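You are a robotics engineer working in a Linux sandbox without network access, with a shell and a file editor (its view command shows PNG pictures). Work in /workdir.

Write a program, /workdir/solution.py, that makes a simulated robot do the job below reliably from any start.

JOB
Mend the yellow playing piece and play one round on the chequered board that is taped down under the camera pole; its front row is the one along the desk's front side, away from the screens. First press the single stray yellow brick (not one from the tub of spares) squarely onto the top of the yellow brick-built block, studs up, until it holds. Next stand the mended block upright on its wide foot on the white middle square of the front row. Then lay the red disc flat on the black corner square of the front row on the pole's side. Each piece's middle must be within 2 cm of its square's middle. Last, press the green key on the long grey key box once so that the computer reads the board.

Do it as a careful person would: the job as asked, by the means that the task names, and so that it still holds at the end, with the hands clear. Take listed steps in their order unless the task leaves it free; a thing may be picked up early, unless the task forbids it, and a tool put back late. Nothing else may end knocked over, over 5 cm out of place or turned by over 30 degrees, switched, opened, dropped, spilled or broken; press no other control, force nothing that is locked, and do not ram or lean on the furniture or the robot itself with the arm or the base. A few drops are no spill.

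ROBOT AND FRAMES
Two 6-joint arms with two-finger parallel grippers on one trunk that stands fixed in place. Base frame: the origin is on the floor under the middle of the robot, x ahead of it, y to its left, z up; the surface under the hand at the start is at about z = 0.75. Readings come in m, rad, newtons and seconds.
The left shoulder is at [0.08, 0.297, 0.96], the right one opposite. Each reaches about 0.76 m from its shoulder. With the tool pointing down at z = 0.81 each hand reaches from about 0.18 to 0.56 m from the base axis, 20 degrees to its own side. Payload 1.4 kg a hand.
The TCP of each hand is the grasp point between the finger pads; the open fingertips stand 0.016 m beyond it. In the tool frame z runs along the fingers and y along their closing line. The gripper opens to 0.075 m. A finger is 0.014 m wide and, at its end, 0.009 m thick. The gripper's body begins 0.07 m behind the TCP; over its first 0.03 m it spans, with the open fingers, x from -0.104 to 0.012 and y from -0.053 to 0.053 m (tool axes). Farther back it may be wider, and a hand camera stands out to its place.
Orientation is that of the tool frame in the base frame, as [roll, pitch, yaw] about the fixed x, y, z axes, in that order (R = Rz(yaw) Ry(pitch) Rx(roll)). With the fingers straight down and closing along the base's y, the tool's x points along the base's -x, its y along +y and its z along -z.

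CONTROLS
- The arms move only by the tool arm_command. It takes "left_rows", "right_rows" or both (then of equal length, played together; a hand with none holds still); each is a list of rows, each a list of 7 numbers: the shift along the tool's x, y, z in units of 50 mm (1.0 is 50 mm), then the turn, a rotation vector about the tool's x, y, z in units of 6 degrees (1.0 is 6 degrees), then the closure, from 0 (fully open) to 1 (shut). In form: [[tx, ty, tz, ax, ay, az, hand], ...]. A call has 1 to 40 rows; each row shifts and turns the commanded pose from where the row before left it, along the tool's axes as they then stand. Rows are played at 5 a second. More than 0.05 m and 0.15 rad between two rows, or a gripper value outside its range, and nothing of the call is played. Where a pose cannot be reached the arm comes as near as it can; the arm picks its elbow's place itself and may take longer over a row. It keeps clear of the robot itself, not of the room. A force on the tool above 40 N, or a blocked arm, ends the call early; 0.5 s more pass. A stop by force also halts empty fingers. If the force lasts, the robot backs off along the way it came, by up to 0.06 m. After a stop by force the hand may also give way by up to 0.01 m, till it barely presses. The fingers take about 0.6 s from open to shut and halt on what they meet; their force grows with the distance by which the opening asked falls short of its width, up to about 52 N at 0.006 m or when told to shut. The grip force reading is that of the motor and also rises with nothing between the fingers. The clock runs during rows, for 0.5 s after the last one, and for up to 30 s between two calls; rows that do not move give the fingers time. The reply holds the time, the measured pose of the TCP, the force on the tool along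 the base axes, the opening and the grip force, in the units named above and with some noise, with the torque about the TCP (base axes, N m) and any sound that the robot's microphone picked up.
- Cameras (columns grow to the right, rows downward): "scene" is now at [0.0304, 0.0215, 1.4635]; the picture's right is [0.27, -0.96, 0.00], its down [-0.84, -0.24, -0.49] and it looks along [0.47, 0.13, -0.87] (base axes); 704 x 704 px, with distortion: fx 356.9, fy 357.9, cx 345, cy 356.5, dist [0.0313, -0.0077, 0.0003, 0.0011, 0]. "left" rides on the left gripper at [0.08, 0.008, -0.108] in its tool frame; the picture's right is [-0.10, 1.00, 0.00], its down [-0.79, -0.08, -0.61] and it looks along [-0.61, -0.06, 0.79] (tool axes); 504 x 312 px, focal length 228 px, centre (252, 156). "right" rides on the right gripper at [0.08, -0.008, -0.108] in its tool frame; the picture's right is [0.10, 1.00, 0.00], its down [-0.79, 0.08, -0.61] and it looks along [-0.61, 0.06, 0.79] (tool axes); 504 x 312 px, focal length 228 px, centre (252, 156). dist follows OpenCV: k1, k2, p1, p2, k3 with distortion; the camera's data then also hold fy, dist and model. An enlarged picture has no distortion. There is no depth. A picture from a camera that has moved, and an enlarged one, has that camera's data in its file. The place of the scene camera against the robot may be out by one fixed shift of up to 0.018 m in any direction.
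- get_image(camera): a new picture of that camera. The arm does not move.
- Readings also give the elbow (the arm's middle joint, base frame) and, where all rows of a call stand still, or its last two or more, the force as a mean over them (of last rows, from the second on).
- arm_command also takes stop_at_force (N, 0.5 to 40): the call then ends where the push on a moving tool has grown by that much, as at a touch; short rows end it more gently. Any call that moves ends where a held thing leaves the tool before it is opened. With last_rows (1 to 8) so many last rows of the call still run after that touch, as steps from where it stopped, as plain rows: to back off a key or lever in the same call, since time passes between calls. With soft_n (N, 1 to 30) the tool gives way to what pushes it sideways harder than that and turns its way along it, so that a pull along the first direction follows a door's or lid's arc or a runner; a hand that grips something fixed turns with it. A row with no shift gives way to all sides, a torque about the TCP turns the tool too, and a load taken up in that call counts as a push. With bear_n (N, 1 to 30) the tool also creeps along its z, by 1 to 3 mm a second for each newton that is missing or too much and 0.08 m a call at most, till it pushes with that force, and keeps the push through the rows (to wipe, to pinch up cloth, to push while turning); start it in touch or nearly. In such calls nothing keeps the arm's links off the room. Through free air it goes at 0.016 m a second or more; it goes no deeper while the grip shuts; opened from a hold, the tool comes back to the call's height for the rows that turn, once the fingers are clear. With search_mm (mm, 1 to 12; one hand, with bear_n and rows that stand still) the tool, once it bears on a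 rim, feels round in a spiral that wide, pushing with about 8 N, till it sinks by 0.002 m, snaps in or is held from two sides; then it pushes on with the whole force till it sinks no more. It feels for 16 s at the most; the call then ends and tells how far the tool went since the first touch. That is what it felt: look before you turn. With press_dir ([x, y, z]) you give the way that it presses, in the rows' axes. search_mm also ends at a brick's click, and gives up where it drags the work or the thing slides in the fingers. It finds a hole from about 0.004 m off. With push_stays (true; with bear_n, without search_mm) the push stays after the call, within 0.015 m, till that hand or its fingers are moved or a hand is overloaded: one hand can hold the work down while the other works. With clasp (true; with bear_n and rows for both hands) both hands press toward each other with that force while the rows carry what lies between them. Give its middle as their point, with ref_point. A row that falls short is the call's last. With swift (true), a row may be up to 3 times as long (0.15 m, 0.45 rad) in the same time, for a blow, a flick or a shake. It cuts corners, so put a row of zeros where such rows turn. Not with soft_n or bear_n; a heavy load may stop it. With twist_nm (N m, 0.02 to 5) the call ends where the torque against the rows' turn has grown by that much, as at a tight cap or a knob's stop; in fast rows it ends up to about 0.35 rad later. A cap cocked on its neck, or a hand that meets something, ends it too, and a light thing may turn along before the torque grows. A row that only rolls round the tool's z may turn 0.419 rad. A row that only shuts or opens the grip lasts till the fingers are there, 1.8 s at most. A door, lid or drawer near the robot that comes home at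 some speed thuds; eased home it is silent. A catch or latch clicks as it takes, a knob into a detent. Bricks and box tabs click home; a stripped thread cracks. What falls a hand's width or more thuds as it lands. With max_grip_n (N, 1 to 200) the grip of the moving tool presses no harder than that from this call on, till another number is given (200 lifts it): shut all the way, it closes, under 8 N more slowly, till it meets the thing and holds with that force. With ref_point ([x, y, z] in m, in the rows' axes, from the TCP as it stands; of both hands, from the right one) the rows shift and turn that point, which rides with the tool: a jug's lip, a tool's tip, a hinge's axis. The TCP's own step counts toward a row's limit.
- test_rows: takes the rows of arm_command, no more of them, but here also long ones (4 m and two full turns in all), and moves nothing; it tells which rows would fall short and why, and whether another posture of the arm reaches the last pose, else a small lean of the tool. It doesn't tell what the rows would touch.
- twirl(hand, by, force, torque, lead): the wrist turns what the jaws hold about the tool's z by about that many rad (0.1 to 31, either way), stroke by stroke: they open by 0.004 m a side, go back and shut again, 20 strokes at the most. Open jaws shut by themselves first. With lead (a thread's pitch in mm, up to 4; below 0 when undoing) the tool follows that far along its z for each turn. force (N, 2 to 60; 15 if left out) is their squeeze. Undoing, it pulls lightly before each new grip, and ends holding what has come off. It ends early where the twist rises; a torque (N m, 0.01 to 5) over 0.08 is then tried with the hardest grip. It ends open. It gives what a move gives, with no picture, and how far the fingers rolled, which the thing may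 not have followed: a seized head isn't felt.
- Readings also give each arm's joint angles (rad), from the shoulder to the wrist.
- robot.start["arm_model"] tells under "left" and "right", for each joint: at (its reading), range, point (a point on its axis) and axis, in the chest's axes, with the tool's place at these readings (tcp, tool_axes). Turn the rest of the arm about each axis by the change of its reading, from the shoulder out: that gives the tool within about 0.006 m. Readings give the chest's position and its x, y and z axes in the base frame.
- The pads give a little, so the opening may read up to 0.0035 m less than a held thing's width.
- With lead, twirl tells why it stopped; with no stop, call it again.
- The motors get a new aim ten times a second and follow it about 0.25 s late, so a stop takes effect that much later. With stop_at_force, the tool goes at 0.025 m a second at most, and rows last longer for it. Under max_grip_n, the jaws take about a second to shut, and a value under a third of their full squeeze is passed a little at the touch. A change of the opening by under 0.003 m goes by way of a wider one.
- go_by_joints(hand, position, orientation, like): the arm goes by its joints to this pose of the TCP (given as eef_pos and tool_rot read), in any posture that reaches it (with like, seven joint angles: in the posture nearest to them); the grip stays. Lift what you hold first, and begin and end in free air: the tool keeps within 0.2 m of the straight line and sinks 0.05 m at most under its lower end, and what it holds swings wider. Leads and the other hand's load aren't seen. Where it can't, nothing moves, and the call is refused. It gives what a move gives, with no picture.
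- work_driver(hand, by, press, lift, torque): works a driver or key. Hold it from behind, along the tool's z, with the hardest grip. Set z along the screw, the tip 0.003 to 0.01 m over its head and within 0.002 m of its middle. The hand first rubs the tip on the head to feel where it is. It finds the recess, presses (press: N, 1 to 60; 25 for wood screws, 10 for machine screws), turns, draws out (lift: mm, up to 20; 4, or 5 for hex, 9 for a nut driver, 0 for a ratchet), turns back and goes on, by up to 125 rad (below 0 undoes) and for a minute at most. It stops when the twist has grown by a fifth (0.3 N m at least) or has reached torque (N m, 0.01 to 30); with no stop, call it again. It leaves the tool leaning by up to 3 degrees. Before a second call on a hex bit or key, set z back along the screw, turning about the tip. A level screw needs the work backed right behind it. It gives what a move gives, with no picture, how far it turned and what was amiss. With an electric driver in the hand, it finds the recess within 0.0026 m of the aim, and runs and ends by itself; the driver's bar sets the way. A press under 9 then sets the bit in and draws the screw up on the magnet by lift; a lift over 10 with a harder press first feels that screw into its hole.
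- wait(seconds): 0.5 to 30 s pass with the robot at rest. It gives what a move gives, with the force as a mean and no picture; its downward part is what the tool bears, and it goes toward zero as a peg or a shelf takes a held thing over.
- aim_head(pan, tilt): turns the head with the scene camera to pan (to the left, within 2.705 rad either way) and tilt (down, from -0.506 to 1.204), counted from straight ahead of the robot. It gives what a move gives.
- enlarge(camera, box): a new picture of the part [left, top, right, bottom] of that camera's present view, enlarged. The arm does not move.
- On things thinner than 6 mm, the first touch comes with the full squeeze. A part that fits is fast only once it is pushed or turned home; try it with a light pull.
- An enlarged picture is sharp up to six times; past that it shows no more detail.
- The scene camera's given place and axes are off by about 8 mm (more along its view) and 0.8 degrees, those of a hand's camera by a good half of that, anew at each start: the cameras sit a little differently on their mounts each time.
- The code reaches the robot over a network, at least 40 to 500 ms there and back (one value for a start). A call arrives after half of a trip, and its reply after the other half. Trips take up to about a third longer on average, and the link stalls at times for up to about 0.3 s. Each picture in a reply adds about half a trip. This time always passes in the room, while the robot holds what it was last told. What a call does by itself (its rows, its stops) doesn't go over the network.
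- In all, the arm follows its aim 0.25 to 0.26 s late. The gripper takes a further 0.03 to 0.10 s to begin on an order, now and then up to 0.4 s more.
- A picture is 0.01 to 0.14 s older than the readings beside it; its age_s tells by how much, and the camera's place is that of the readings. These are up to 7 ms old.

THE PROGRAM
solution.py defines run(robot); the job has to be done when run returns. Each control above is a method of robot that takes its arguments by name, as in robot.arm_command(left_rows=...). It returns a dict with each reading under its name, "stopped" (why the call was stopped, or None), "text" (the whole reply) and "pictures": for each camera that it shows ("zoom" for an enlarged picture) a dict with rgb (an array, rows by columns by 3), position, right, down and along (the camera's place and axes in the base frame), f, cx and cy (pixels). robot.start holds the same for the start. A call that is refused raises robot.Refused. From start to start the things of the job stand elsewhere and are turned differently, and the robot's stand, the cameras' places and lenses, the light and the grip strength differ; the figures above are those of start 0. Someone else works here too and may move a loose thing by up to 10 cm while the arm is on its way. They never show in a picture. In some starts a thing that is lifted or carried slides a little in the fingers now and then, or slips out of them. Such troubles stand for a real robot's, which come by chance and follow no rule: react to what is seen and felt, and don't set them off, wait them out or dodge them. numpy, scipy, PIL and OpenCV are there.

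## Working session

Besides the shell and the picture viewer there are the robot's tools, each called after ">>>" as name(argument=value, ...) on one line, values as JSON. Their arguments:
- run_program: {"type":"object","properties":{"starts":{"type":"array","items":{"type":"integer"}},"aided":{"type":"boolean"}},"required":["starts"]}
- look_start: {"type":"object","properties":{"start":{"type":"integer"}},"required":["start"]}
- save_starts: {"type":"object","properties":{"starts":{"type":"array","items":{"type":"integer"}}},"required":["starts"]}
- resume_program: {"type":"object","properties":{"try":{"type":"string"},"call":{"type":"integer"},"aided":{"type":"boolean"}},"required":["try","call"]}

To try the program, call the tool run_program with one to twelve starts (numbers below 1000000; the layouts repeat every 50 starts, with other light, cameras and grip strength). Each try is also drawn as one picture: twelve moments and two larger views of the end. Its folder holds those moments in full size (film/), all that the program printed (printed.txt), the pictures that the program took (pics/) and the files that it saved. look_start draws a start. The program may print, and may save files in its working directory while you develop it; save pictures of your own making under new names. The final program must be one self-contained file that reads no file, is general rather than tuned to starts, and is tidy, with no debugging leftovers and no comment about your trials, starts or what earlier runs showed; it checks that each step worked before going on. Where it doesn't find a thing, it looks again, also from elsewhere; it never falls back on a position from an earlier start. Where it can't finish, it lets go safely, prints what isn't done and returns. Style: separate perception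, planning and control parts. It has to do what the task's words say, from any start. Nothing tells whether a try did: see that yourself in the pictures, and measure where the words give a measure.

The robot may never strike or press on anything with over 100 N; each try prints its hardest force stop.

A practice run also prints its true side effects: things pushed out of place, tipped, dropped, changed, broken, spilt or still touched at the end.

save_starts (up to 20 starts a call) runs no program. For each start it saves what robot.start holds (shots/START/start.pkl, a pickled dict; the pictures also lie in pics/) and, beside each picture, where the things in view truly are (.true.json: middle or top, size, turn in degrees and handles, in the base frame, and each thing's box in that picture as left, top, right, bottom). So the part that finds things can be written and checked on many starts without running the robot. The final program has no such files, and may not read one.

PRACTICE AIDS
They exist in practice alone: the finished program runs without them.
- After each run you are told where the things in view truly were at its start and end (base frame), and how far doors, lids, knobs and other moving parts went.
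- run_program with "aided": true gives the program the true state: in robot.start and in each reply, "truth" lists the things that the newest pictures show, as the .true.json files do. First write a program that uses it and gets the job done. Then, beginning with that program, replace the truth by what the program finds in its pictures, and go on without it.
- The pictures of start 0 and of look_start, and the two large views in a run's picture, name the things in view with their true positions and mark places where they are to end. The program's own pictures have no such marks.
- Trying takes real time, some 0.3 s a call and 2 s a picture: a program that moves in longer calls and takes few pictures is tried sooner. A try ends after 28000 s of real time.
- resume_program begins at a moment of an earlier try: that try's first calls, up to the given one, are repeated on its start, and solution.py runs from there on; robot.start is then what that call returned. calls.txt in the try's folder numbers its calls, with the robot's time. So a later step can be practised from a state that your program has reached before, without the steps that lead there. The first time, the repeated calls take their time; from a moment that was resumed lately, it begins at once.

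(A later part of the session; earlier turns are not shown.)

```bash
cd /workdir; cat src/d_find.py; cat src/b_shapes.py
```

```text
# ======================================================================================
# Perception: finding the things
# ======================================================================================

SEARCH_RADIUS = 0.9                            # around the robot's base
BLIND_STRIP = 0.205                            # nearer than this, the robot's foot hides things from the head
LOOSE_GAP = 1.25 * MM                          # under a brick that lies on the studs without being pressed home


def is_taped(view, board):
    """Whether strips of tape stick out beside the paper's corners."""
    ends = np.array([[[*(corner[:2] * (PAPER + offset * MM)), 0] for offset in (np.r_[4, -7], np.r_[-7, 4])]
                     for corner in CORNERS[::2]])
    grey = cv2.GaussianBlur(view.rgb.mean(2).astype(np.float32), (0, 0), 1)
    white = np.median(view.values_at(grey, apply(board, PATTERN_POINTS[PATTERN_WHITE > 0])))
    return (view.values_at(grey, apply(board, ends)).min(1) > 0.45 * white).sum() >= 2


def find_taped_board(camera):
    """The taped board's pose, but for quarter turns, or None."""
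    grid = np.arange(-SEARCH_RADIUS, SEARCH_RADIUS, 14 * MM)
    spots = np.array([(x, y, BOARD_LEVEL) for x in grid for y in grid if x > 0.1 and np.hypot(x, y) < SEARCH_RADIUS])
    poses = np.concatenate([[turn(Z * yaw)] * len(spots) for yaw in np.arange(6) * 15 * DEG])
    poses[:, :3, 3] = np.tile(spots, (6, 1))
    scores = pattern_scores(camera.look(), poses)
    while scores.max() > 0.4:
        guess = poses[scores.argmax()]
        scores[np.linalg.norm(poses[:, :3, 3] - guess[:3, 3], axis=1) < 0.12] = 0
        view = camera.look(guess[:3, 3], 0.32)
        board = fit_board(view, guess, (15 * MM, 20 * MM))
        if board is not None and is_taped(view, board):
            return board
    return None


def find_green_key(camera):
    """The pose of the row of keys that begins with a green one, or None."""
    fits = [(KEY_MERIT, None)]
    for spot in colour_spots(camera.look(), "green", Z * (KEY_BOX_LEVEL + KEY_HEIGHT)):
        if np.hypot(*spot[:2]) < SEARCH_RADIUS:
            view = camera.look(spot, 0.2)
            guesses = [shift(spot - Z * KEY_HEIGHT) @ turn(Z * yaw) for yaw in np.arange(0, 360, 3) * DEG]
            fits.append(EdgeFitter(view).search(KEYS, guesses, 6 * MM))
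    return max(fits, key=lambda fit: fit[0])[1]


def facing_front(board, keys):
    """The board turned so that its rows run along the desk, like the keys, and row -1 is in front."""
    back = np.cross(Z, keys[:3, 0])
    back *= np.sign(back @ board[:3, 3])
    return max((board @ turn(Z * quarter * np.pi / 2) for quarter in range(4)), key=lambda pose: pose[:3, 0] @ back)


def find_pole(view, board):
    """The foot of the dark upright pole beside the board, in the board's frame, or None."""
    feet = np.r_[np.arange(-0.2, -0.11, 2 * MM), np.arange(0.11, 0.2, 2 * MM)][:, None] * Y
    axes = apply(board, feet)[:, None] + np.linspace(0.04, 0.36, 60)[:, None] * Z
    across = unit(np.cross(axes - view.origin, Z))
    light = np.log(view.rgb.mean(2).astype(np.float32) + 10)
    left, core_left, core, core_right, right = (view.values_at(light, axes + across * offset * MM)
                                                for offset in (-17, -6, 0, 6, 17))
    ridge = np.clip(np.minimum(left, right) - np.median([core_left, core, core_right], 0), -0.3, 0.5).mean(1)
    return feet[ridge.argmax()] if ridge.max() > 0.2 else None


def is_on_board(spots, board):
    return (abs(apply(inverse(board), spots)[..., :2]) < PAPER + 20 * MM).all(-1)


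def put_on_desk(view, piece, pose, board, lift=0.0):
    """The pose turned about the camera and moved along the line of sight until the piece rests
    on the desk or the board, or so much higher."""
    resting = piece.settled(pose, np.zeros(3))
    middle = apply(turned_about(pose, difference(resting, pose)[3:], view.origin), piece.middle)
    level = (BOARD_LEVEL if is_on_board(middle, board) else DESK_LEVEL) + lift
    height, sight = apply(resting, piece.middle)[2], middle - view.origin
    return piece.resting(resting, middle + sight * (level + height - middle[2]) / sight[2] - Z * height)


def lies_alone(view, spot, board):
    """Whether a spot has bare desk or the board around it, not the wall of a tub or a panel."""
    grey = view.rgb.min(2).astype(np.float32)
    black, white = np.percentile(view.values_at(grey, apply(board, PATTERN_POINTS)), [30, 85])
    around = spot + circle(36) * np.arange(8, 76, 2)[:, None, None] * MM
    is_bare = (view.values_at(grey, around) < black + 0.15 * (white - black)) | is_on_board(around, board)
    return is_on_board(spot, board) or is_bare.all(0).mean() > 1 / 3


def in_plain_sight(view, spot, board):
    is_near = np.hypot(*spot[:2]) < SEARCH_RADIUS and apply(inverse(board), spot)[0] < PAPER[0]
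    return spot[0] > BLIND_STRIP and is_near and lies_alone(view, spot, board)


def in_blind_strip(view, spot, board):
    return spot[0] < BLIND_STRIP + 40 * MM and level_distance(spot, view.origin) < 0.3


def close_views(camera, whole, colour, board, wanted):
    """Each wanted spot of a colour in a camera's whole view, with an enlarged view of it."""
    for spot in colour_spots(whole, colour, Z * (DESK_LEVEL + 10 * MM)):
        if wanted(whole, spot, board):
            yield spot - Z * 10 * MM, camera.look(spot, 0.12)


def find_pieces(camera, board, wanted):
    """Every way, as evidence, piece and pose, in which a loose piece fits a spot in view that is wanted."""
    whole, fits = camera.look(), []
    for colour, pieces in (("yellow", (BRICK, BLOCK, MENDED)), ("red", (DISC,))):
        for spot, view in close_views(camera, whole, colour, board, wanted):
            for piece in pieces:
                pose, evidence = fit_piece(view, piece, piece.resting_poses(spot), 30 * MM, camera.tilt_error)
                if pose is not None and abs(piece.bottom(pose) - DESK_LEVEL) < 35 * MM:
                    fits.append((evidence, piece, put_on_desk(view, piece, pose, board)))
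    return fits


def find_heap(camera, board, wanted):
    """Like `find_pieces`, for a brick that lies on the block or against it.
    One of the two is fitted leniently, and the other has to explain the rest of their patch."""
    fits = []
    for spot, view in close_views(camera, camera.look(), "yellow", board, wanted):
        for first, second in itertools.permutations((BRICK, BLOCK)):
            pair = {first: fit_piece(view, first, first.resting_poses(spot), 30 * MM, merit=0.3)}
            if pair[first][0] is None:
                continue
            rest = view.without(first.placed(pair[first][0]))
            pair[second] = fit_piece(rest, second, second.resting_poses(spot), 30 * MM, merit=0.55)
            if pair[second][0] is None:
                continue
            brick, block = pair[BRICK][0], pair[BLOCK][0]
            is_on_top = BRICK.bottom(brick) > BLOCK.bottom(block) + 15 * MM
            lifts = {BRICK: is_on_top * (BLOCK.top(block) - BLOCK.bottom(block)), BLOCK: 0}
            fits += [(evidence, piece, put_on_desk(view, piece, pose, board, lifts[piece]))
                     for piece, (pose, evidence) in pair.items()]
    return fits


def explain_fits(fits, priors):
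    """The poses of the set of pieces that explains the fits best, or None if one of that set is missing.

    `priors` gives for each possible set the evidence that it has to begin with.
    """
    explanations = []
    for pieces, total in priors.items():
        found = {}
        for evidence, piece, pose in sorted(fits, key=lambda fit: -fit[0]):
            alike = [apply(found[other], other.middle) for other in found if other.colour == piece.colour]
            is_apart = all(np.linalg.norm(apply(pose, piece.middle) - middle) > 19 * MM for middle in alike)
            if piece in pieces and piece not in found and is_apart:
                found[piece], total = pose, total + evidence
        explanations.append((total, found if len(found) == len(pieces) else None))
    return max(explanations, key=lambda explanation: explanation[0])[1]


def spots_near(view, colour, point):
    """The patches of a colour near a point whose height is known better than its place, the nearest first."""
    weights = np.array([1, 1, 4])
    remoteness = lambda spot: np.linalg.norm((spot - point) * weights)
    return sorted((spot for spot in colour_spots(view, colour, point, weights) if remoteness(spot) < 80 * MM),
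                  key=remoteness)


def sight_piece(camera, piece, expected, hidden=()):
    """A piece's pose as a hand camera sees it within some centimetres of a rough pose, or None."""
    middle = apply(expected, piece.middle)
    for spot in spots_near(camera.look(hidden=hidden), piece.colour, middle):
        view = camera.look(spot, 0.1, hidden)
        guesses = [shift(spot - middle + unit(spot - view.origin) * depth) @ turned_about(expected, Z * yaw, middle)
                   for yaw in steps_within(min(20 * DEG, piece.symmetry), 10 * DEG)
                   for depth in steps_within(32 * MM, 8 * MM)]
        pose, _ = fit_piece(view, piece, guesses, 20 * MM, tilt=4 * DEG, depth=5 * MM)
        if pose is not None:
            return pose
    return None


def shows_tilt(piece, pose, eye):
    """A disc that is seen square on looks the same when it is tilted a little."""
    return piece is not DISC or unit(eye - pose[:3, 3]) @ pose[:3, 2] < np.cos(16 * DEG)


def track_piece(camera, piece, guesses, hidden=()):
    """A piece's pose as a hand camera sees it close to one of the guesses or else farther off, or None."""
    middles = apply(np.array(guesses), [piece.middle])[:, 0]
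    view = camera.look(middles.mean(0), piece.span + 8 * MM + np.ptp(middles[:, 2]) / 2, hidden)
    tilt = 3 * DEG if shows_tilt(piece, guesses[0], view.origin) else 0
    fits = [fit_piece(view, piece, [guess], 8 * MM, tilt, depth=4 * MM) for guess in guesses]
    pose, _ = max(fits, key=lambda fit: fit[1])
    return sight_piece(camera, piece, guesses[0], hidden) if pose is None else pose


def squared(piece, hold, axis):
    """A hold as it is when the pads lie flat on the piece."""
    line = hold[:3, :3] @ axis
    return turned_about(hold, np.cross(line, Y * np.sign(line[1])), apply(hold, piece.middle))


def gauge_hold(camera, tool, piece, grasp):
    """How a piece sits in the fingers, as its pose in the tool frame, or None if it is not seen there."""
    is_askew = lambda hold: piece is not DISC and abs(hold[1, :3] @ grasp.axis) < np.cos(7 * DEG)
    holds = [squared(piece, grasp.hold, grasp.axis)] + [grasp.hold] * int(is_askew(grasp.hold))
    near, far = ([tool @ turned_about(hold, Y * angle, Z * 10 * MM) for hold in holds for angle in angles]
                 for angles in (steps_within(6 * DEG, 3 * DEG), steps_within(48 * DEG, 6 * DEG)))
    view = camera.look(apply(tool @ grasp.hold, piece.middle), piece.span + 14 * MM)
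    edges = EdgeFitter(view)
    fits = [edges.search(piece, near, 3 * MM)]
    if fits[0][0] < 0.7:
        slid, _ = fit_piece(view, piece, far, 14 * MM, tilt=3 * DEG, depth=4 * MM)
        fits += [] if slid is None else [(edges.score(piece, slid) - 0.04, slid)]
    for score, pose in sorted(fits, key=lambda fit: -fit[0]):
        hold = inverse(tool) @ pose
        if score > HELD_MERIT and abs(apply(hold, piece.middle)[1]) < 4 * MM:
            return hold if is_askew(hold) and is_askew(grasp.hold) else squared(piece, hold, grasp.axis)
    return None


def gauge_seat(camera, brick, block, seat):
    """The block's pose and how far off its seat the brick is that rests on it, or None.

    Depth is the least sure part of a fit, so it is taken from the fact that the two touch.
    """
    view = camera.look(apply(block, MENDED.middle), MENDED.span + 8 * MM)
    score, brick = EdgeFitter(view).search(BRICK, [brick], 2 * MM)
    block, _ = fit_piece(view.without(BRICK.placed(brick)), BLOCK, [block], 8 * MM, tilt=3 * DEG, depth=4 * MM)
    if block is None or score < HELD_MERIT:
        return None
    placed, eye = inverse(block @ seat) @ brick, apply(inverse(block @ seat), view.origin)
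    depth_error = eye * (placed[2, 3] - LOOSE_GAP) / eye[2]
    return block @ seat @ shift(depth_error) @ inverse(seat), difference(shift(-depth_error) @ placed, np.eye(4))


def sight_keys(camera, expected):
    """The pose of the row of keys as a hand camera sees it near a rough pose, or None."""
    cap = apply(expected, Z * KEY_HEIGHT)
    for spot in spots_near(camera.look(), "green", cap):
        view = camera.look(spot + expected[:3, 0] * KEY_PITCH / 2, 0.12)
        guesses = poses_around(KEYS, shift(spot - cap) @ expected, view.origin, 4 * DEG, 6 * DEG, 24 * MM)
        merit, keys = EdgeFitter(view).search(KEYS, guesses, 5 * MM)
        if merit > KEY_MERIT:
            return keys
    return None


# ======================================================================================
# Perception: what the things look like
# ======================================================================================

DESK_LEVEL = 0.75
BOARD_LEVEL = DESK_LEVEL + 3 * MM
KEY_BOX_LEVEL = DESK_LEVEL + 30 * MM

STUD_PITCH, BRICK_WALL = 8 * MM, 1.2 * MM
BRICK_SIZE = np.array([31.8, 15.8, 9.6]) * MM
DISC_RADIUS, DISC_HEIGHT = 24.5 * MM, 6 * MM
SQUARE = np.array([59, 58]) * MM               # in depth, along a row
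PAPER = 1.5 * SQUARE + 11 * MM                 # half the board with its white margin
KEY_PITCH, KEY_RECESS, KEY_CAP, KEY_HEIGHT = 34 * MM, 25.5 * MM, 20.6 * MM, 5 * MM


def line_edge(a, b, spacing, facing):
    """An edge is a stack of points, their tangents and the way they face (zero for any way)."""
    points = np.linspace(a, b, int(np.linalg.norm(b - a) / spacing) + 2)[1:-1]
    return np.stack(np.broadcast_arrays(points, unit(b - a), facing))


def ring_edge(middle, radius, count, facing):
    ring = circle(count)
    return np.stack(np.broadcast_arrays(middle + radius * ring, np.cross(ring, Z), facing))


def box_edges(middle, size, spacing=0.9 * MM, facing=0 * Z):
    corners = np.unique(middle + CORNERS * size / 2, axis=0)
    return [line_edge(a, b, spacing, facing) for a, b in itertools.combinations(corners, 2)
            if np.count_nonzero(a != b) == 1]


class Shape:
    """A rigid thing as its edges and the boxes (middle, size) that can hide them."""

    def __init__(self, edges, boxes=(), middle=(0, 0, 0)):
        self.points, self.tangents, self.facing = np.concatenate(edges, 1)
        self.boxes, self.middle = boxes, np.array(middle, float)

    def visible_edges(self, pose, eye):
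        """Points and tangents, in the shape's frame, of the edges that an eye can see."""
        sight = unit(apply(inverse(pose), eye) - self.points) + 1e-9
        seen = (dot(self.facing, sight) > 0.12) | ~self.facing.any(1)
        for middle, size in self.boxes:
            near = (middle - size / 2 + 1e-5 - self.points) / sight
            far = (middle + size / 2 - 1e-5 - self.points) / sight
            enters, leaves = np.minimum(near, far).max(1), np.maximum(near, far).min(1)
            seen &= ~((enters < leaves) & (leaves > 0))
        return self.points[seen], self.tangents[seen]


class Piece(Shape):
    """A loose thing. Its origin lies in the middle of its underside.

    `solids` are the corners of its convex parts and `attitudes` the turns in which it can lie,
    upright first. `widths` pairs each axis along which it can be pinched with its width there.
    """

    def __init__(self, name, colour, height, edges, boxes, solids, widths, downs, symmetry):
        super().__init__(edges, boxes, Z * height / 2)
        self.name, self.colour, self.height = name, colour, height
        self.solids, self.corners = solids, np.concatenate(solids)
        self.span = np.linalg.norm(np.ptp(self.corners, axis=0))
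        self.widths, self.symmetry = widths, symmetry
        self.attitudes = [np.eye(4)] + [turn(unit(np.cross(Z, down) + 1e-9 * X) * np.arccos(-unit(down)[2]))
                                        for down in downs]

    def placed(self, pose):
        return [apply(pose, solid) for solid in self.solids]

    def bottom(self, pose):
        return apply(pose, self.corners)[:, 2].min()

    def top(self, pose):
        return apply(pose, self.corners)[:, 2].max()

    def beside(self, other, pose):
        """The piece with the outline that it has when another lies close by, at a pose in the piece's frame."""
        merged = copy.copy(self)
        merged.solids = self.solids + other.placed(pose)
        return merged

    def resting(self, attitude, spot):
        """The pose in which the piece lies on a spot, turned as the attitude is."""
        middle = apply(attitude, self.middle)
        return shift(spot - [middle[0], middle[1], self.bottom(attitude)]) @ attitude

    def settled(self, pose, spot):
        """The resting pose on a spot that is nearest to a measured pose."""
        mirrored = [attitude[2, :3] * [side, side, 1] for attitude in self.attitudes for side in (1, -1)]
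        up = pose[:3, :3] @ max(mirrored, key=lambda axis: axis @ pose[2, :3])
        return self.resting(turn(np.cross(up, Z)) @ frame(pose[:3, :3]), spot)

    def resting_poses(self, spot):
        """Every way in which the piece can lie on a spot."""
        poses = []
        for attitude in self.attitudes:
            period = self.symmetry if abs(attitude[2, 2]) > 0.99 else 2 * np.pi
            poses += [self.resting(turn(Z * yaw) @ attitude, spot) for yaw in np.arange(0, period, 10 * DEG)]
        return poses


def is_upright(pose):
    return pose[2, 2] > np.cos(20 * DEG)


def brick_piece(name, storeys):
    """The single brick (no storeys), or a foot of two bricks with so many storeys on it."""
    height = (storeys + 1) * BRICK_SIZE[2]
    columns = STUD_PITCH * np.array([-1.5, -0.5, 0.5, 1.5])
    studs = [(x, y, height) for x in columns for y in columns[1:3]]
    seats = [(0, 0, level * BRICK_SIZE[2]) for level in range(bool(storeys), storeys + 1)]
    if storeys:
        seats += [(0, -STUD_PITCH, 0), (0, STUD_PITCH, 0)]
        studs += [(x, y, BRICK_SIZE[2]) for x in columns for y in columns[::3]]
    boxes = [(seat + Z * BRICK_SIZE[2] / 2, BRICK_SIZE) for seat in seats]
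    solids = [middle + CORNERS * size / 2 for middle, size in boxes]
    edges = [edge for box in boxes for edge in box_edges(*box)]
    for stud in np.array(studs):
        solids.append(np.r_[circle(8), circle(8) + Z * 0.75] * 2.4 * MM + stud)
        edges += [ring_edge(stud + Z * 1.8 * MM, 2.35 * MM, 16, Z), ring_edge(stud + Z * 1.8 * MM, 0.85 * MM, 8, Z),
                  ring_edge(stud, 2.4 * MM, 16, circle(16))]
    for seat in np.array([seat for seat in seats if seat[2] == 0]):
        edges += box_edges(seat, (BRICK_SIZE - 2 * BRICK_WALL) * (X + Y), facing=-Z)
        edges += [ring_edge(seat + X * x * STUD_PITCH, r * MM, 20, -Z) for x in (-1, 0, 1) for r in (2.4, 3.2)]
    flank = Y * storeys * BRICK_SIZE[2] + Z * STUD_PITCH if storeys else Y
    return Piece(name, "yellow", height, edges, boxes, solids, widths=[(X, BRICK_SIZE[0]), (Y, BRICK_SIZE[1])],
                 downs=[flank, X, Z], symmetry=np.pi)


def disc_piece():
    rim = circle(32) * DISC_RADIUS
    edges = [ring_edge(Z * (DISC_HEIGHT - 0.3 * MM), DISC_RADIUS - 0.2 * MM, 120, Z),
             *(ring_edge(Z * z, DISC_RADIUS - 0.2 * MM, 90, circle(90)) for z in (0.3 * MM, DISC_HEIGHT - 0.3 * MM))]
    return Piece("disc", "red", DISC_HEIGHT, edges, [], [np.r_[rim, rim + Z * DISC_HEIGHT]],
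                 widths=[(axis, 2 * DISC_RADIUS) for axis in circle(24)[:12]], downs=[], symmetry=1 * DEG)


def board_shape():
    """The board; its origin lies in the middle square and x runs from the front row to the back."""
    edges = box_edges(np.zeros(3), np.r_[2 * PAPER, 0], 3 * MM)
    for row, column in ((0, 0), (-1, -1), (-1, 1), (1, -1), (1, 1)):
        edges += box_edges(np.r_[SQUARE * [row, column], 0], np.r_[SQUARE, 0], 2 * MM)
    return Shape(edges)


def key_shape():
    """Three keys in a row along x; the origin lies on the box's top, under the first."""
    edges, boxes = [], []
    for place in np.arange(3)[:, None] * X * KEY_PITCH:
        edges += box_edges(place, (X + Y) * KEY_RECESS)
        edges += box_edges(place + Z * (KEY_HEIGHT - 0.7 * MM), (X + Y) * KEY_CAP)
        boxes.append((place + Z * 2 * MM, (X + Y) * KEY_CAP + Z * 4 * MM))
    return Shape(edges, boxes)


BRICK, BLOCK, MENDED = brick_piece("brick", 0), brick_piece("block", 2), brick_piece("mended block", 3)
DISC, BOARD, KEYS = disc_piece(), board_shape(), key_shape()

FINGER_EDGES = np.array([                      # tool x, distance behind the pad, tool z
    [[6.1, 0.2, -2.4], [6.2, 3.3, -52.4]],
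    [[5.2, 0.0, 14.5], [-3.8, 0.0, 14.6]],
    [[-8.5, -0.3, 11.1], [-37.7, 1.2, -21.6]],
    [[7.7, 2.2, 9.6], [7.9, 5.6, -10.3]],
    [[8.1, 6.3, -15.3], [8.1, 16.7, -40.0]]]) * MM
FINGER_EDGE_POINTS = (20, 4, 14, 10, 14)


def gripper_solids(tool, opening):
    """The corners of the two fingers and of the body behind them, for masking what they hide."""
    finger = np.r_[FINGER_EDGES.reshape(-1, 3), [[-45 * MM, 18 * MM, -52 * MM]]] + Y * opening / 2
    body = (CORNERS * [55, 53, 20] + [-47, 0, -75]) * MM
    return [apply(tool, solid) for solid in (finger, finger * [1, -1, 1], body)]
```

```bash
cd /workdir; cat dev/tr.sh; cat dev/xf.py; cat dev/mkf.py; dev/tr.sh 041:20 touch_down 200 | cut -c1-200 | sed -n 1,140p
```

```text
#!/bin/bash
# tr.sh run[:start] [grep -v pattern]
r=${1%%:*}; s=${1#*:}; [ "$s" = "$1" ] && s='*'
for d in /workdir/runs/$(printf %03d $((10#$r)))_start$s; do echo "== $d"; grep -Ev "${2:-^  m}" $d/trace.txt | sed 's/  */ /g; s/\[ /[/g' | cut -c1-${3:-170}; done
_SC={}
_run0=run
def run(robot):
    k=np.r_[robot.start['left_eef_pos'],robot.start['right_eef_pos']]
    name=min(_TABLE,key=lambda n:np.linalg.norm(k-_TABLE[n])); print('SCENARIO',name); _SC['todo']=name.split('@')[0].split('+')
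    _run0(robot)
def _take(prefix):
    for s in _SC['todo']:
        if s.startswith(prefix): _SC['todo'].remove(s); print('INJECT',s); return s
_holds=Mender.holds
def holds(self):
    if _take('hang'):
        self.arm.rise(13*MM,step=5*MM); raise Setback('injected')
    return _holds(self)
Mender.holds=holds
_seat=Mender.seat_brick
def seat_brick(self):
    _seat(self)
    if _take('loose'):
        self.carrier.release(); raise Setback('injected')
Mender.seat_brick=seat_brick
_co=Carrier.carry_over
def carry_over(self,goal,obstacles,height=CARRY_HEIGHT):
    s=_take('slip'+self.piece.name[:2])
    if not s:
        s=_take('tip'+self.piece.name[:2])
        if not s: return _co(self,goal,obstacles,height)
        # drop it tipped by so many degrees about the tool's y
        a=float(s[5:]); self.arm.move(self.arm.command@turn(Y*a*DEG)); self.arm.set_opening(self.grasp.width+20*MM); self.arm.rise(20*MM); self.arm.closure=1.0
        raise Setback('injected')
    _SC['slip']=(self.arm,float(s[6:])/100,self.grasp.width); return _co(self,goal,obstacles,height)
Carrier.carry_over=carry_over
_act0=Link.act
def act(self,control,**k):
    if 'slip' not in _SC: return _act0(self,control,**k)
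    arm,share,w=_SC.pop('slip'); key=arm.side+'_rows'; rows=k[key]; n=int(share*(len(rows)-2)); rows=rows[:n+2]
    for r in rows[n:]: r[6]=1-(w+10*MM)/FULL_OPENING
    k[key]=rows; r=dict(_act0(self,control,**k)); r['stopped']='injected slip'; _act0(self,'arm_command',**{key:[[0]*6+[rows[-1][6]]]}); return r
Link.act=act
_ap=Mender.approach
def approach(self,obstacles):
    _ap(self,obstacles)
    s=_take('heap')
    if s:   # heapX,Y,Z,YAW: let the brick go so far off its seat
        x,y,z,a=map(float,s[4:].split(','))
        self.arm.move(self.carrier.tool_for(self.block@self.seat@shift(np.array([x,y,12])*MM)@turn(Z*a*DEG)))
        self.arm.run_in(self.carrier.tool_for(self.block@self.seat@shift(np.array([x,y,z])*MM)@turn(Z*a*DEG)))
        self.carrier.release(); raise Setback('injected')
Mender.approach=approach
_wo=Job.work_on
def work_on(self,piece):
    if piece is MENDED and 'stop' in _SC['todo']: self.key_pressed=True; raise Setback('stop after mending')
    return _wo(self,piece)
Job.work_on=work_on
MOST_STEPS=8
# mkf.py start:scenario ... : builds solution.py with injected faults (practice only)
import sys,pickle,glob,numpy as np,subprocess
T={}
for a in sys.argv[1:]:
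    s,sc=a.split(':'); S=pickle.load(open('/workdir/shots/%s/start.pkl'%s,'rb')); T[sc+'@'+s]=list(map(float,np.r_[S['left_eef_pos'],S['right_eef_pos']]))
open('/workdir/dev/xf_gen.py','w').write('_TABLE=%r\n'%T+open('/workdir/dev/xf.py').read())
subprocess.run('cd /workdir; cat src/*.py dev/xf_gen.py dev/logx.py > solution.py',shell=True)
== /workdir/runs/041_start20
PRINT SCENARIO heap20,0,5,10+stop@20
calibrate_mount [83.9 7. -106.3]
calibrate_mount [85.6 -2.7 -116.2]
 m1 l travel<park t9 [260.4 380.6 969.3] F1.1 op75.0 
 m2 r travel<park t13 [260.4 -379.3 969.6] F0.9 op75.2 
 p1 find_taped_board board BOARD 0.92 [539.5 72.1 743.8 0.2 1.1 -0. ]
is_taped True
 p3 find_green_key edges KEYS 0.45 [720. -435.9 774.3 1.7 2. 45.1]
 p4 find_green_key edges KEYS 0.83 [513.7 -236. 778.5 -0.4 0. -90.5]
facing_front [552.7 70. 753. 0. 0. -0. ]
find_pole [-0. -146. -0.]
 p7 find_pieces BRICK NONE ['0.51', '0.54', '0.62', '0.65']
 p7 find_pieces e225 o0.94 up1.0 BLOCK 0.70 [347.5 -44.4 742.1 -0. -0. 124.4]
 p7 find_pieces MENDED NONE ['0.60', '0.41', '0.51']
 p8 find_pieces e107 o0.89 up1.0 BRICK 0.73 [287.6 138.7 741.3 0. -0. 90. ]
 p8 find_pieces BLOCK NONE ['0.44', '0.39', '0.34', '0.35']
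 p8 find_pieces MENDED NONE ['0.39', '0.35', '0.34', '0.29']
 p9 find_pieces e74 o0.95 up1.0 DISC 0.90 [290.3 -206.4 757.7 0. -0. -0. ]
explain_fits block [344.1 -44. 750. 0. 0. 124.4]; brick [284.6 137. 750. -0. 0. 90. ]; disc [293.1 -208.7 750. -0. 0. -0. ]
plan_transfer brick left m1.16 w32 hold [0. -5. 90.] goal [344.1 -44. 778.8 0. 0. -55.6]
 m21 l travel<sight t41 [289.5 139.2 829.2] F2.0 op46.0 
 p11 sight_piece e119 o0.94 up1.0 BRICK 0.76 [265.1 135.7 753.4 2.2 3.2 89.3]
 m24 l straddle<grip t43 [271.4 135.9 831.3] F0.6 op46.0 
 m25 l run_in<straddle t44 [267.3 133.6 793.5] F1.7 op46.0 
 m26 l run_in<straddle t47 [266.2 133.5 786.6] F1.4 op46.0 
 m27 l run_in<straddle t49 [268.2 134.3 787.8] F1.7 op46.0 
 p12 track_piece e96 o0.91 up1.0 BRICK 0.74 [268.2 135.8 752.1 0.8 2.7 89.1]
 m29 l run_in<straddle t52 [271.5 134.5 786.9] F2.2 op46.0 
 p13 track_piece e96 o0.91 up1.0 BRICK 0.73 [268.4 135.4 751.8 0.2 2.6 88.9]
 m31 l sink<straddle t54 [271. 134.8 772.3] F2.1 op46.0 
 p14 track_piece e99 o0.92 up1.0 BRICK 0.74 [269.6 135.2 751.2 0.3 2.7 89.1]
 m33 l sink<straddle t56 [271. 135.1 771.6] F1.9 op46.0 
 m34 l set_opening<grip t58 [270.7 135.4 771.1] F1.5 op30.5 
 m35 l rise<pick_up t60 [267.9 137. 807.1] F-2.6 op30.5 
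 p15 gauge_hold edges BRICK 0.73 [266.8 137.4 786.4 0.4 3.6 88.6]
gauge_hold [1.9 -0. -20.6 -0. -4.8 90. ]
 m37 l travel<carry_over t69 [325. -48.6 827.6] F0.1 op30.5 
 p16 gauge_hold edges BRICK 0.74 [325.4 -48.6 807.9 1.1 -0.5 -56.1]
gauge_hold [1.2 0.2 -19.7 -0. -3.2 90. ]
 p18 sight_piece e195 o0.95 up1.0 BLOCK 0.72 [330.9 -41.6 747. 1.8 3.4 123.1]
 m41 l run_in<approach t72 [334.2 -44.8 812.7] F0.5 op30.5 
 m42 l run_in<approach t75 [335.9 -44.5 808.6] F0.9 op30.5 
 p19 gauge_hold edges BRICK 0.70 [334.5 -44.5 788.5 0.9 3.7 -56.7]
gauge_hold [1.6 0.3 -20.1 0. -3.7 90. ]
 p20 track_piece e184 o0.95 up1.0 BLOCK 0.72 [331.2 -42.5 748.7 1.3 3.4 123.5]
PRINT INJECT heap20,0,5,10
 m45 l approach<mend t77 [345.5 -60.8 811.4] F0.3 op30.5 
 m46 l run_in<approach t79 [344.9 -61. 800.7] F1.3 op30.5 
 m47 l set_opening<let_go t81 [344.9 -60.2 799. ] F1.1 op39.1 
 m48 l rise<release t83 [344.5 -57.1 855.3] F-2.3 op39.1 
PRINT Setback: injected
 m49 l travel<park t92 [329.7 335.5 945.9] F0.1 op39.1 
 m50 l travel<park t95 [262.2 381.6 969.4] F1.6 op39.1 
 p22 find_pieces e65 o0.82 up1.0 BRICK 0.75 [375.4 -47.4 742.7 -0. -0. 49.8]
 p22 find_pieces e153 o0.88 up1.0 BLOCK 0.69 [335.2 -45. 743.7 -0. -0. 124.7]
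 p22 find_pieces MENDED NONE ['0.59', '0.37', '0.52', '0.45']
 p23 find_pieces e80 o0.95 up1.0 DISC 0.90 [278.7 -207.2 757.7 -0. -0. 0. ]
explain_fits block [332.4 -44.6 750. -0. 0. 124.7]; disc [281.4 -209.5 750. -0. 0. 0. ]; brick [371.9 -46.9 750. -0. -0. 49.8]
plan_transfer brick right m0.78 w32 hold [-0. -5. 90.] goal [332.4 -44.6 778.8 -0. 0. 124.7]
plan_transfer brick right m0.82 w32 hold [0. -0. 76.] goal [326. 69.3 750. -0. -0. 49.8]
plan_transfer block left m1.05 w16 hold [-0. 9.9 -180. ] goal [326.1 119.3 750. -0. 0. -145.3]
plan_transfer brick right m1.18 w32 hold [0. -0. 90.] goal [332.4 -44.6 778.8 -0. 0. 124.7]
plan_transfer brick left m1.18 w16 hold [-0. -0. -0.] goal [326.1 119.3 778.8 -0. 0. 34.7]
 m56 l travel<sight t120 [332.3 -41.4 829.7] F0.0 op29.4 
 p25 sight_piece e170 o0.90 up1.0 BLOCK 0.69 [331.1 -41.5 749. 1. 2.7 123.3]
 m59 l straddle<grip t122 [331.6 -40.7 829.1] F0.2 op29.4 
 m60 l run_in<straddle t124 [335.2 -43.4 810.3] F2.0 op29.4 
 m61 l run_in<straddle t126 [333.4 -40. 802. ] F1.5 op29.4 
 p26 track_piece e211 o0.92 up1.0 BLOCK 0.72 [331.8 -42.6 749.9 0.8 3. 123.4]
 m63 l sink<straddle t129 [333. -40. 780.4] F2.0 op29.4 
 p27 track_piece e183 o0.88 up1.0 BLOCK 0.72 [332.9 -43.3 749.1 1.1 3.1 123.3]
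 m65 l sink<straddle t131 [332.9 -39.9 780.2] F1.8 op29.4 
 m66 l set_opening<grip t133 [331.6 -38.9 777.3] F0.6 op15.2 
 m67 l rise<pick_up t135 [330.8 -35.5 809.1] F-2.5 op15.2 
 p28 gauge_hold edges BLOCK 0.51 [329. -34.8 779.7 1.1 3.3 123.2]
 p28 gauge_hold e67 o0.70 up1.0 BLOCK 0.73 [332.3 -39.7 780.8 1.7 3.9 123.1]
gauge_hold [1.3 0.2 -28.6 0. 9.7 180. ]
 m69 l travel<carry_over t143 [318.9 116.5 811.6] F-1.0 op15.2 
 p29 gauge_hold edges BLOCK 0.73 [323.6 120.2 783.4 -0.1 1. -145.8]
gauge_hold [1.4 0.3 -28.8 0. 10. 180. ]
 m71 l run_in<set_down t145 [320.9 118.3 809.4] F-0.2 op15.2 
 m72 l run_in<set_down t147 [323.4 117.8 808.4] F2.1 op15.2 
 m73 l run_in<set_down t149 [320.2 117.3 804. ] F1.7 op15.2 
 m107 l set_opening<let_go t192 [320.9 115.4 774.8] F1.9 op24.3 
 m108 l rise<release t195 [318.6 117.5 835.1] F-2.9 op24.4 
 m109 l travel<park t201 [258.9 380.6 965.9] F-2.5 op24.4 
 p31 find_pieces e103 o0.93 up1.0 BRICK 0.73 [374. -45.4 744. -0. -0. 50.2]
 p31 find_pieces BLOCK NONE ['0.41', '0.53', '0.38', '0.36']
 p31 find_pieces MENDED NONE ['0.40', '0.37', '0.41', '0.30']
 p32 find_pieces BRICK NONE ['0.59', '0.58', '0.59', '0.58']
 p32 find_pieces e235 o0.93 up1.0 BLOCK 0.70 [326.7 125.7 746.3 -0. -0. 32.7]
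 p32 find_pieces e88 o0.75 up1.0 MENDED 0.64 [330.5 127.2 728.4 -0. -0. 32.5]
 p33 find_pieces e74 o0.95 up1.0 DISC 0.90 [277.9 -205.3 757.7 0. -0. 0. ]
explain_fits block [325.1 125.1 750. 0. 0. 32.7]; brick [371.1 -45. 750. -0. 0. 50.2]; disc [280.6 -207.6 750. -0. 0. 0. ]
plan_transfer brick left m1.18 w16 hold [-0. 0. -0.] goal [325.1 125.1 778.8 0. 0. 32.7]
 m116 l travel<sight t219 [372.6 -43.1 831.1] F0.0 op29.9 
 p35 sight_piece e109 o0.90 up1.0 BRICK 0.75 [366. -44.8 750.1 0.7 2.8 48.6]
 m119 l straddle<grip t221 [369.2 -42.9 830.8] F-0.0 op29.9 
 m120 l run_in<straddle t222 [370.6 -46.6 791.6] F2.0 op29.9 
 m121 l run_in<straddle t225 [365.9 -44.7 782.8] F1.5 op29.9 
 m122 l run_in<straddle t227 [367.4 -45.8 784.1] F0.9 op29.9 
 p36 track_piece e110 o0.92 up1.0 BRICK 0.76 [369.4 -45.9 749.5 1.5 3.6 48.7]
 m124 l run_in<straddle t230 [371.4 -48.9 786.4] F1.9 op29.9 
 m125 l run_in<straddle t232 [369.2 -46.6 781.1] F1.3 op29.9 
 p37 track_piece e110 o0.90 up1.0 BRICK 0.78 [369.5 -46.2 750.3 1.3 3.7 48.9]
 m127 l sink<straddle t234 [370.6 -47.7 774.1] F1.7 op29.9 
 p38 track_piece e104 o0.91 up1.0 BRICK 0.76 [370.3 -45.9 749.9 1.7 3.8 48.9]
 m129 l sink<straddle t236 [370.8 -47.7 770.8] F1.8 op29.9 
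 m130 l set_opening<grip t238 [370.6 -47.9 769. ] F1.6 op14.3 
 m131 l rise<pick_up t240 [369. -45.4 801.6] F-2.5 op14.3 
 p39 gauge_hold edges BRICK 0.71 [368.5 -43.3 782.9 1.2 5.3 48.4]
gauge_hold [1.6 0.3 -18.7 0. 1.4 -0. ]
 m133 l travel<carry_over t245 [327.2 128. 821.3] F-0.8 op14.3 
 p40 gauge_hold edges BRICK 0.69 [328.7 129.3 802.6 -0. 0.3 32.5]
 p40 gauge_hold e26 o0.68 up1.0 BRICK 0.69 [328.7 129.3 802.6 0. 0.3 32.5]
gauge_hold [1.7 0.2 -18.8 -0. 1.1 -0. ]
 p42 sight_piece e202 o0.93 up1.0 BLOCK 0.70 [318.5 122.5 749.7 -1. 5.1 31.8]
 m137 l run_in<approach t248 [322.3 124.4 816.3] F0.3 op14.3 
 m138 l run_in<approach t251 [325.7 121.2 812.1] F1.8 op14.3 
 m139 l run_in<approach t253 [322.3 122.9 808.8] F1.9 op14.3 
 p43 gauge_hold edges BRICK 0.68 [322.3 123.8 789.8 -1.4 5.2 31.7]
 p43 gauge_hold BRICK NONE []
gauge_hold [1.8 0.2 -18.9 -0. 1. -0. ]
 p44 track_piece e203 o0.93 up1.0 BLOCK 0.69 [318.7 120.8 750.4 -1.4 4.9 32.4]
 m142 l run_in<seat_brick t257 [321.9 121.3 800.2] F1.4 op14.3 
 p45 track_piece e145 o0.91 up1.0 BLOCK 0.66 [318.8 121.6 750. -1.4 6.1 32.2]
 m144 l run_in<seat_brick t260 [323.7 121.3 800.9] F1.9 op14.3 
 m145 l run_in<seat_brick t262 [322.5 122.5 799.9] F1.5 op14.3 
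 m146 l run_in<seat_brick t264 [323.9 121.9 800.9] F1.6 op14.3 
 p46 track_piece e72 o0.82 up1.0 BLOCK 0.57 [317.5 122.4 751.4 2.6 2.9 32.7]
 m148 l run_in<seat_brick t267 [318.4 118.5 801.7] F1.5 op14.3 
 m149 l run_in<seat_brick t269 [319.5 118.8 802.4] F1.5 op14.3 
 p47 track_piece e61 o0.85 up1.0 BLOCK 0.54 [317. 121.9 754. 2.8 -0.6 29.7]
 m151 l run_in<seat_brick t272 [315.6 118.9 803. ] F1.8 op14.3 
 p48 track_piece e79 o0.82 up1.0 BLOCK 0.58 [318.3 124.8 747. 2.1 3.2 32.9]
 m153 l run_in<seat_brick t275 [321. 121.1 798. ] F2.4 op14.3 
 m154 l run_in<seat_brick t278 [321.4 121.5 798.4] F1.8 op14.3 
 m155 l run_in<seat_brick t280 [320.8 122.3 797.8] F2.7 op14.3 
 p49 track_piece e111 o0.86 up1.0 BLOCK 0.63 [317.2 124.3 749.1 -1.2 7.4 33. ]
```

```bash
cd /workdir; dev/tr.sh 041:20 zzz 200 | grep -n "touch_down" | sed -n 18,36p; dev/tr.sh 041:3 touch_down 200 | sed -n '/p39/,$p' | head -110
```

```text
102: m91 l sink<touch_down t172 [319.2 117. 785. ] F1.8 op15.2 
103: m92 l sink<touch_down t173 [319.5 117.1 784.6] F1.9 op15.2 
104: m93 l sink<touch_down t175 [319.6 117. 783.4] F1.5 op15.2 
105: m94 l sink<touch_down t176 [319.8 116.8 782.8] F1.5 op15.2 
106: m95 l sink<touch_down t177 [319.9 116.6 782.2] F2.0 op15.2 
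107: m96 l sink<touch_down t178 [319.8 116.5 780.6] F1.7 op15.2 
108: m97 l sink<touch_down t180 [319.6 116.7 779.5] F2.2 op15.2 
109: m98 l sink<touch_down t181 [319.3 116.9 778.6] F1.9 op15.2 
110: m99 l sink<touch_down t182 [319.5 116.7 777.6] F2.1 op15.2 
111: m100 l sink<touch_down t184 [319.6 116.5 776.9] F2.1 op15.2 
112: m101 l sink<touch_down t185 [319.7 116.3 775.7] F2.5 op15.2 
113: m102 l sink<touch_down t186 [319.9 116.5 775.5] F3.4 op15.2 
114: m103 l sink<touch_down t187 [319.7 116.3 775.5] F3.1 op15.2 
115: m104 l sink<touch_down t189 [320.1 116. 774.9] F3.1 op15.2 pop 
116: m105 l sink<touch_down t190 [320.5 115.8 774.6] F4.5 op15.2 
117: m106 l sink<touch_down t191 [320.5 115.9 774.7] F2.6 op15.2 
190: m166 l sink<touch_down t295 [320.6 121.1 799.8] F1.6 op14.3 
191: m167 l sink<touch_down t296 [320.7 121. 799.7] F1.6 op14.3 
192: m168 l sink<touch_down t297 [320.5 121. 798.4] F1.5 op14.3 
 p39 track_piece e163 o0.93 up1.0 BLOCK 0.71 [264.9 198.8 747.1 2.1 -1.4 93.8]
 m123 l run_in<seat_brick t196 [264.3 198.8 799.9] F1.9 op30.5 
 m124 l run_in<seat_brick t199 [263.8 199. 797.5] F2.0 op30.5 
 m125 l run_in<seat_brick t201 [265.5 198. 800. ] F2.1 op30.5 
 p40 track_piece e177 o0.93 up1.0 BLOCK 0.75 [264.8 198.4 747.5 2. -0.7 93.5]
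 m127 l sink<seat_brick t203 [266.4 196.5 794.4] F4.5 op30.5 
 p41 gauge_seat edges BRICK 0.71 [265.3 196.9 776.5 3. -0.2 94.8]
 p41 gauge_seat e183 o0.94 up1.0 BLOCK 0.74 [266. 198.2 746.9 2.1 0.1 93.6]
gauge_seat [-0.1 1. 1.2 -0.4 -0.9 1.2]
 m129 l rise<seat_brick t205 [260.8 198.1 801.3] F-3.1 op30.5 
 p42 gauge_hold edges BRICK 0.69 [260.5 198.2 781.8 1.4 -0.5 93.9]
 p42 gauge_hold BRICK NONE ['0.69', '0.48', '0.44']
gauge_hold [1.4 -0.6 -19.5 -0. -5.6 90. ]
 p43 track_piece e174 o0.93 up1.0 BLOCK 0.75 [261.2 199.3 747.6 1.6 -0.7 93.7]
 m132 l run_in<seat_brick t209 [260.6 197.8 798.3] F1.1 op30.5 
 m133 l run_in<seat_brick t211 [262.4 196.7 798.3] F2.1 op30.5 
 m134 l run_in<seat_brick t213 [262.3 198.2 798.9] F2.0 op30.5 
 p44 track_piece e168 o0.93 up1.0 BLOCK 0.73 [261.6 199.9 746.8 2. -1.6 94.8]
 m136 l sink<seat_brick t216 [262.3 198. 794.3] F4.8 op30.5 
 p45 gauge_seat edges BRICK 0.67 [260.8 198.3 776.5 2.9 0.9 94.8]
 p45 gauge_seat e192 o0.94 up1.0 BLOCK 0.73 [262.4 199. 746.4 1.9 -2. 95. ]
gauge_seat [0.3 0.4 1.2 2.8 -1.3 -0.2]
 m138 l press<press_home t218 [263.3 198.5 792. ] F14.3 op30.5 
 m139 l press<press_home t219 [263.4 198.5 791.9] F14.9 op30.5 
 m140 l press<press_home t220 [262.5 198.6 793.3] F4.3 op30.5 
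 p46 gauge_hold edges BRICK 0.65 [261.4 198.8 774.8 2.2 0.5 94.3]
 p46 gauge_hold BRICK NONE ['0.65', '0.50', '0.42']
gauge_hold [0.5 -0.4 -18.5 0. -4.6 90. ]
 m142 l rise<holds t223 [255.7 200. 802.2] F-2.2 op30.5 
 p47 gauge_hold edges BRICK 0.69 [254.7 200.1 783.1 1.9 0.9 93.8]
 p47 gauge_hold BRICK NONE ['0.69', '0.41', '0.58', '0.53']
gauge_hold [1. -0.5 -19.1 -0. -5.3 90. ]
 p48 track_piece e173 o0.93 up1.0 BLOCK 0.72 [259.1 200. 747.3 2.1 -2.2 94.3]
 p48 track_piece e167 o0.93 up1.0 BLOCK 0.72 [259.1 200. 747.3 2.1 -2.1 94.3]
 m145 l run_in<seat_brick t227 [259.9 198.7 799. ] F2.1 op30.5 
 p49 track_piece e177 o0.93 up1.0 BLOCK 0.75 [260. 199.4 747.4 1.9 -0.7 94.3]
 m147 l run_in<seat_brick t230 [260.9 198.2 796.8] F1.8 op30.5 
 p50 track_piece e177 o0.92 up1.0 BLOCK 0.76 [260.7 199.4 746.8 1.9 -1.7 93.7]
 m149 l sink<seat_brick t232 [261.4 198.1 794.3] F4.5 op30.5 
 p51 gauge_seat edges BRICK 0.71 [259.6 198.6 777. 3.9 1.2 95.8]
 p51 gauge_seat e178 o0.94 up1.0 BLOCK 0.75 [261.1 199.5 746.2 1.9 -1.9 93.7]
gauge_seat [0. 0.1 1.2 2.9 -2.3 2.1]
 m151 l rise<seat_brick t234 [257.2 199.1 801.2] F-2.0 op30.5 
 p52 gauge_hold edges BRICK 0.71 [256.8 199.1 781.7 1.3 -0.5 94.2]
gauge_hold [1.4 -0.6 -19.4 -0. -5.7 90. ]
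 p53 track_piece e173 o0.93 up1.0 BLOCK 0.75 [258.7 199.9 747.1 2. -1.8 93.8]
 m154 l run_in<seat_brick t237 [259.6 199.1 798.7] F2.7 op30.5 
 p54 track_piece e176 o0.92 up1.0 BLOCK 0.75 [258.9 199.5 747.4 1.8 -0.7 93.7]
 m156 l sink<seat_brick t239 [259.2 198.6 794.4] F4.8 op30.5 
 p55 gauge_seat edges BRICK 0.68 [257.8 199.1 776.8 3.8 0. 94.3]
 p55 gauge_seat e178 o0.94 up1.0 BLOCK 0.73 [259.7 199.8 746.4 1.8 -2.3 93.9]
gauge_seat [0.3 0.4 1.2 2.2 -2.2 0.3]
 m158 l press<press_home t241 [260.1 199.5 792. ] F15.9 op30.5 
 m159 l press<press_home t243 [260.1 199.3 792. ] F16.9 op30.5 
 m160 l press<press_home t244 [260.3 199.4 791.7] F19.7 op30.5 pop 
 m161 l press<press_home t245 [258.5 198.5 793.4] F3.5 op30.5 
 p56 gauge_hold edges BRICK 0.65 [257.8 198.8 774.9 2.4 -0.6 93.4]
 p56 gauge_hold BRICK NONE ['0.50', '0.65', '0.42', '0.49']
gauge_hold [0.5 -0.4 -18.5 0. -4.6 90. ]
 m163 l rise<holds t248 [252.2 199.1 804.1] F-2.8 op30.5 
 p57 gauge_hold edges BRICK 0.71 [250.7 199.7 786.2 3.8 1. 93.8]
gauge_hold [0.1 -0.2 -18. 0. -4.1 90. ]
 p58 track_piece e172 o0.94 up1.0 BLOCK 0.72 [256.3 200.5 747.5 1.8 -2.2 93.8]
 p58 track_piece e170 o0.94 up1.0 BLOCK 0.72 [256.3 200.5 747.5 1.8 -2.2 93.8]
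 m166 l run_in<seat_brick t252 [258.2 197.7 797.6] F1.9 op30.5 
 m167 l run_in<seat_brick t254 [256.5 198.8 797.6] F2.0 op30.5 
 p59 track_piece e176 o0.91 up1.0 BLOCK 0.75 [256.7 199.9 747.5 1.9 -0.8 93.9]
 m169 l run_in<seat_brick t257 [257.4 198.9 797.6] F2.2 op30.5 
 m170 l run_in<seat_brick t259 [258.2 198.3 796.3] F1.7 op30.5 
 m171 l run_in<seat_brick t261 [260.4 198.7 797.2] F1.9 op30.5 
 p60 track_piece e179 o0.92 up1.0 BLOCK 0.76 [258.5 200.1 747.3 2. -0.7 90.4]
 m173 l sink<seat_brick t263 [259.8 198.1 794.2] F5.7 op30.5 
 p61 gauge_seat edges BRICK 0.68 [258.7 198.5 776.5 3.2 -0.7 93.8]
 p61 gauge_seat e163 o0.94 up1.0 BLOCK 0.71 [260.5 199.1 746.4 1.6 -2.4 88.6]
gauge_seat [0.3 0.5 1.2 1.6 -1.7 5.1]
 m175 l rise<seat_brick t266 [255. 198.7 800.7] F-3.0 op30.5 
 p62 gauge_hold edges BRICK 0.71 [255.1 198.7 781.1 0.9 -1.8 92.5]
gauge_hold [1.5 -0.6 -19.6 -0. -5.7 90. ]
 p63 track_piece e155 o0.92 up1.0 BLOCK 0.73 [254.7 200.3 747.8 1.9 -0.6 89. ]
 m178 l run_in<seat_brick t269 [255.6 199. 798.7] F2.3 op30.5 
 m179 l run_in<seat_brick t271 [256.9 199.1 798.9] F1.9 op30.5 
 p64 track_piece e165 o0.93 up1.0 BLOCK 0.73 [254.8 200.5 747.2 2.1 -1.4 89.2]
 m181 l sink<seat_brick t274 [257.1 198.4 794.6] F3.7 op30.5 
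 p65 gauge_seat edges BRICK 0.67 [255.7 198.9 776.7 3.6 0.6 88.2]
 p65 gauge_seat e186 o0.94 up1.0 BLOCK 0.73 [257.1 199.8 746.8 1.8 -2.2 89. ]
gauge_seat [0.1 0.3 1.2 2.8 -1.7 -0.8]
 m183 l press<press_home t276 [258.6 198.1 791.8] F17.3 op30.5 
 m184 l press<press_home t277 [258.6 198.3 791.7] F18.5 op30.5 
 m185 l press<press_home t278 [256.4 198.4 793.7] F3.0 op30.5 
 p66 gauge_hold edges BRICK 0.68 [255.2 198.8 775.2 2.8 0.5 87.7]
 p66 gauge_hold BRICK NONE ['0.68', '0.50', '0.53']
gauge_hold [0.5 -0.4 -18.5 0. -4.6 90. ]
 m187 l rise<holds t281 [250.2 199.1 803.9] F-2.1 op30.5 
 p67 gauge_hold edges BRICK 0.69 [249.1 199.4 785. 2.2 0.9 87.2]
 p67 gauge_hold BRICK NONE ['0.69', '0.43', '0.43']
gauge_hold [0.9 -0.5 -18.9 -0. -5.1 90. ]
 p68 track_piece e173 o0.94 up1.0 BLOCK 0.72 [254.5 200.4 748. 1.9 -2.2 88.8]
 p68 track_piece e179 o0.94 up1.0 BLOCK 0.72 [254.5 200.4 748. 1.9 -2.2 88.8]
 m190 l run_in<seat_brick t286 [254.1 198.3 798.4] F1.5 op30.5 
 m191 l run_in<seat_brick t288 [255.9 198.5 799.2] F1.7 op30.5 
 p69 track_piece e169 o0.92 up1.0 BLOCK 0.73 [255.3 199.7 747.1 1.9 -1.7 89. ]
 m193 l sink<seat_brick t290 [256.1 197.5 794.4] F5.5 op30.5 
 p70 gauge_seat edges BRICK 0.69 [255.8 197.7 775.8 2.2 -2.3 87.8]
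 p70 gauge_seat e171 o0.94 up1.0 BLOCK 0.72 [256.6 198.6 747.3 2.1 -0.5 89.6]
gauge_seat [0.3 1.4 1.2 -1.8 -0.1 -1.8]
 m195 l rise<seat_brick t292 [251.6 197.5 800.1] F-2.3 op30.5 
 p71 gauge_hold edges BRICK 0.72 [250. 198.2 783. 4.1 0. 89. ]
gauge_hold [-0.6 -0.1 -17.2 0. -3.3 90. ]
 p72 track_piece e179 o0.94 up1.0 BLOCK 0.73 [254.2 199.3 747.5 1.8 -2.2 89.3]
 m198 l run_in<seat_brick t296 [257.1 197.6 796.7] F1.0 op30.5 
```

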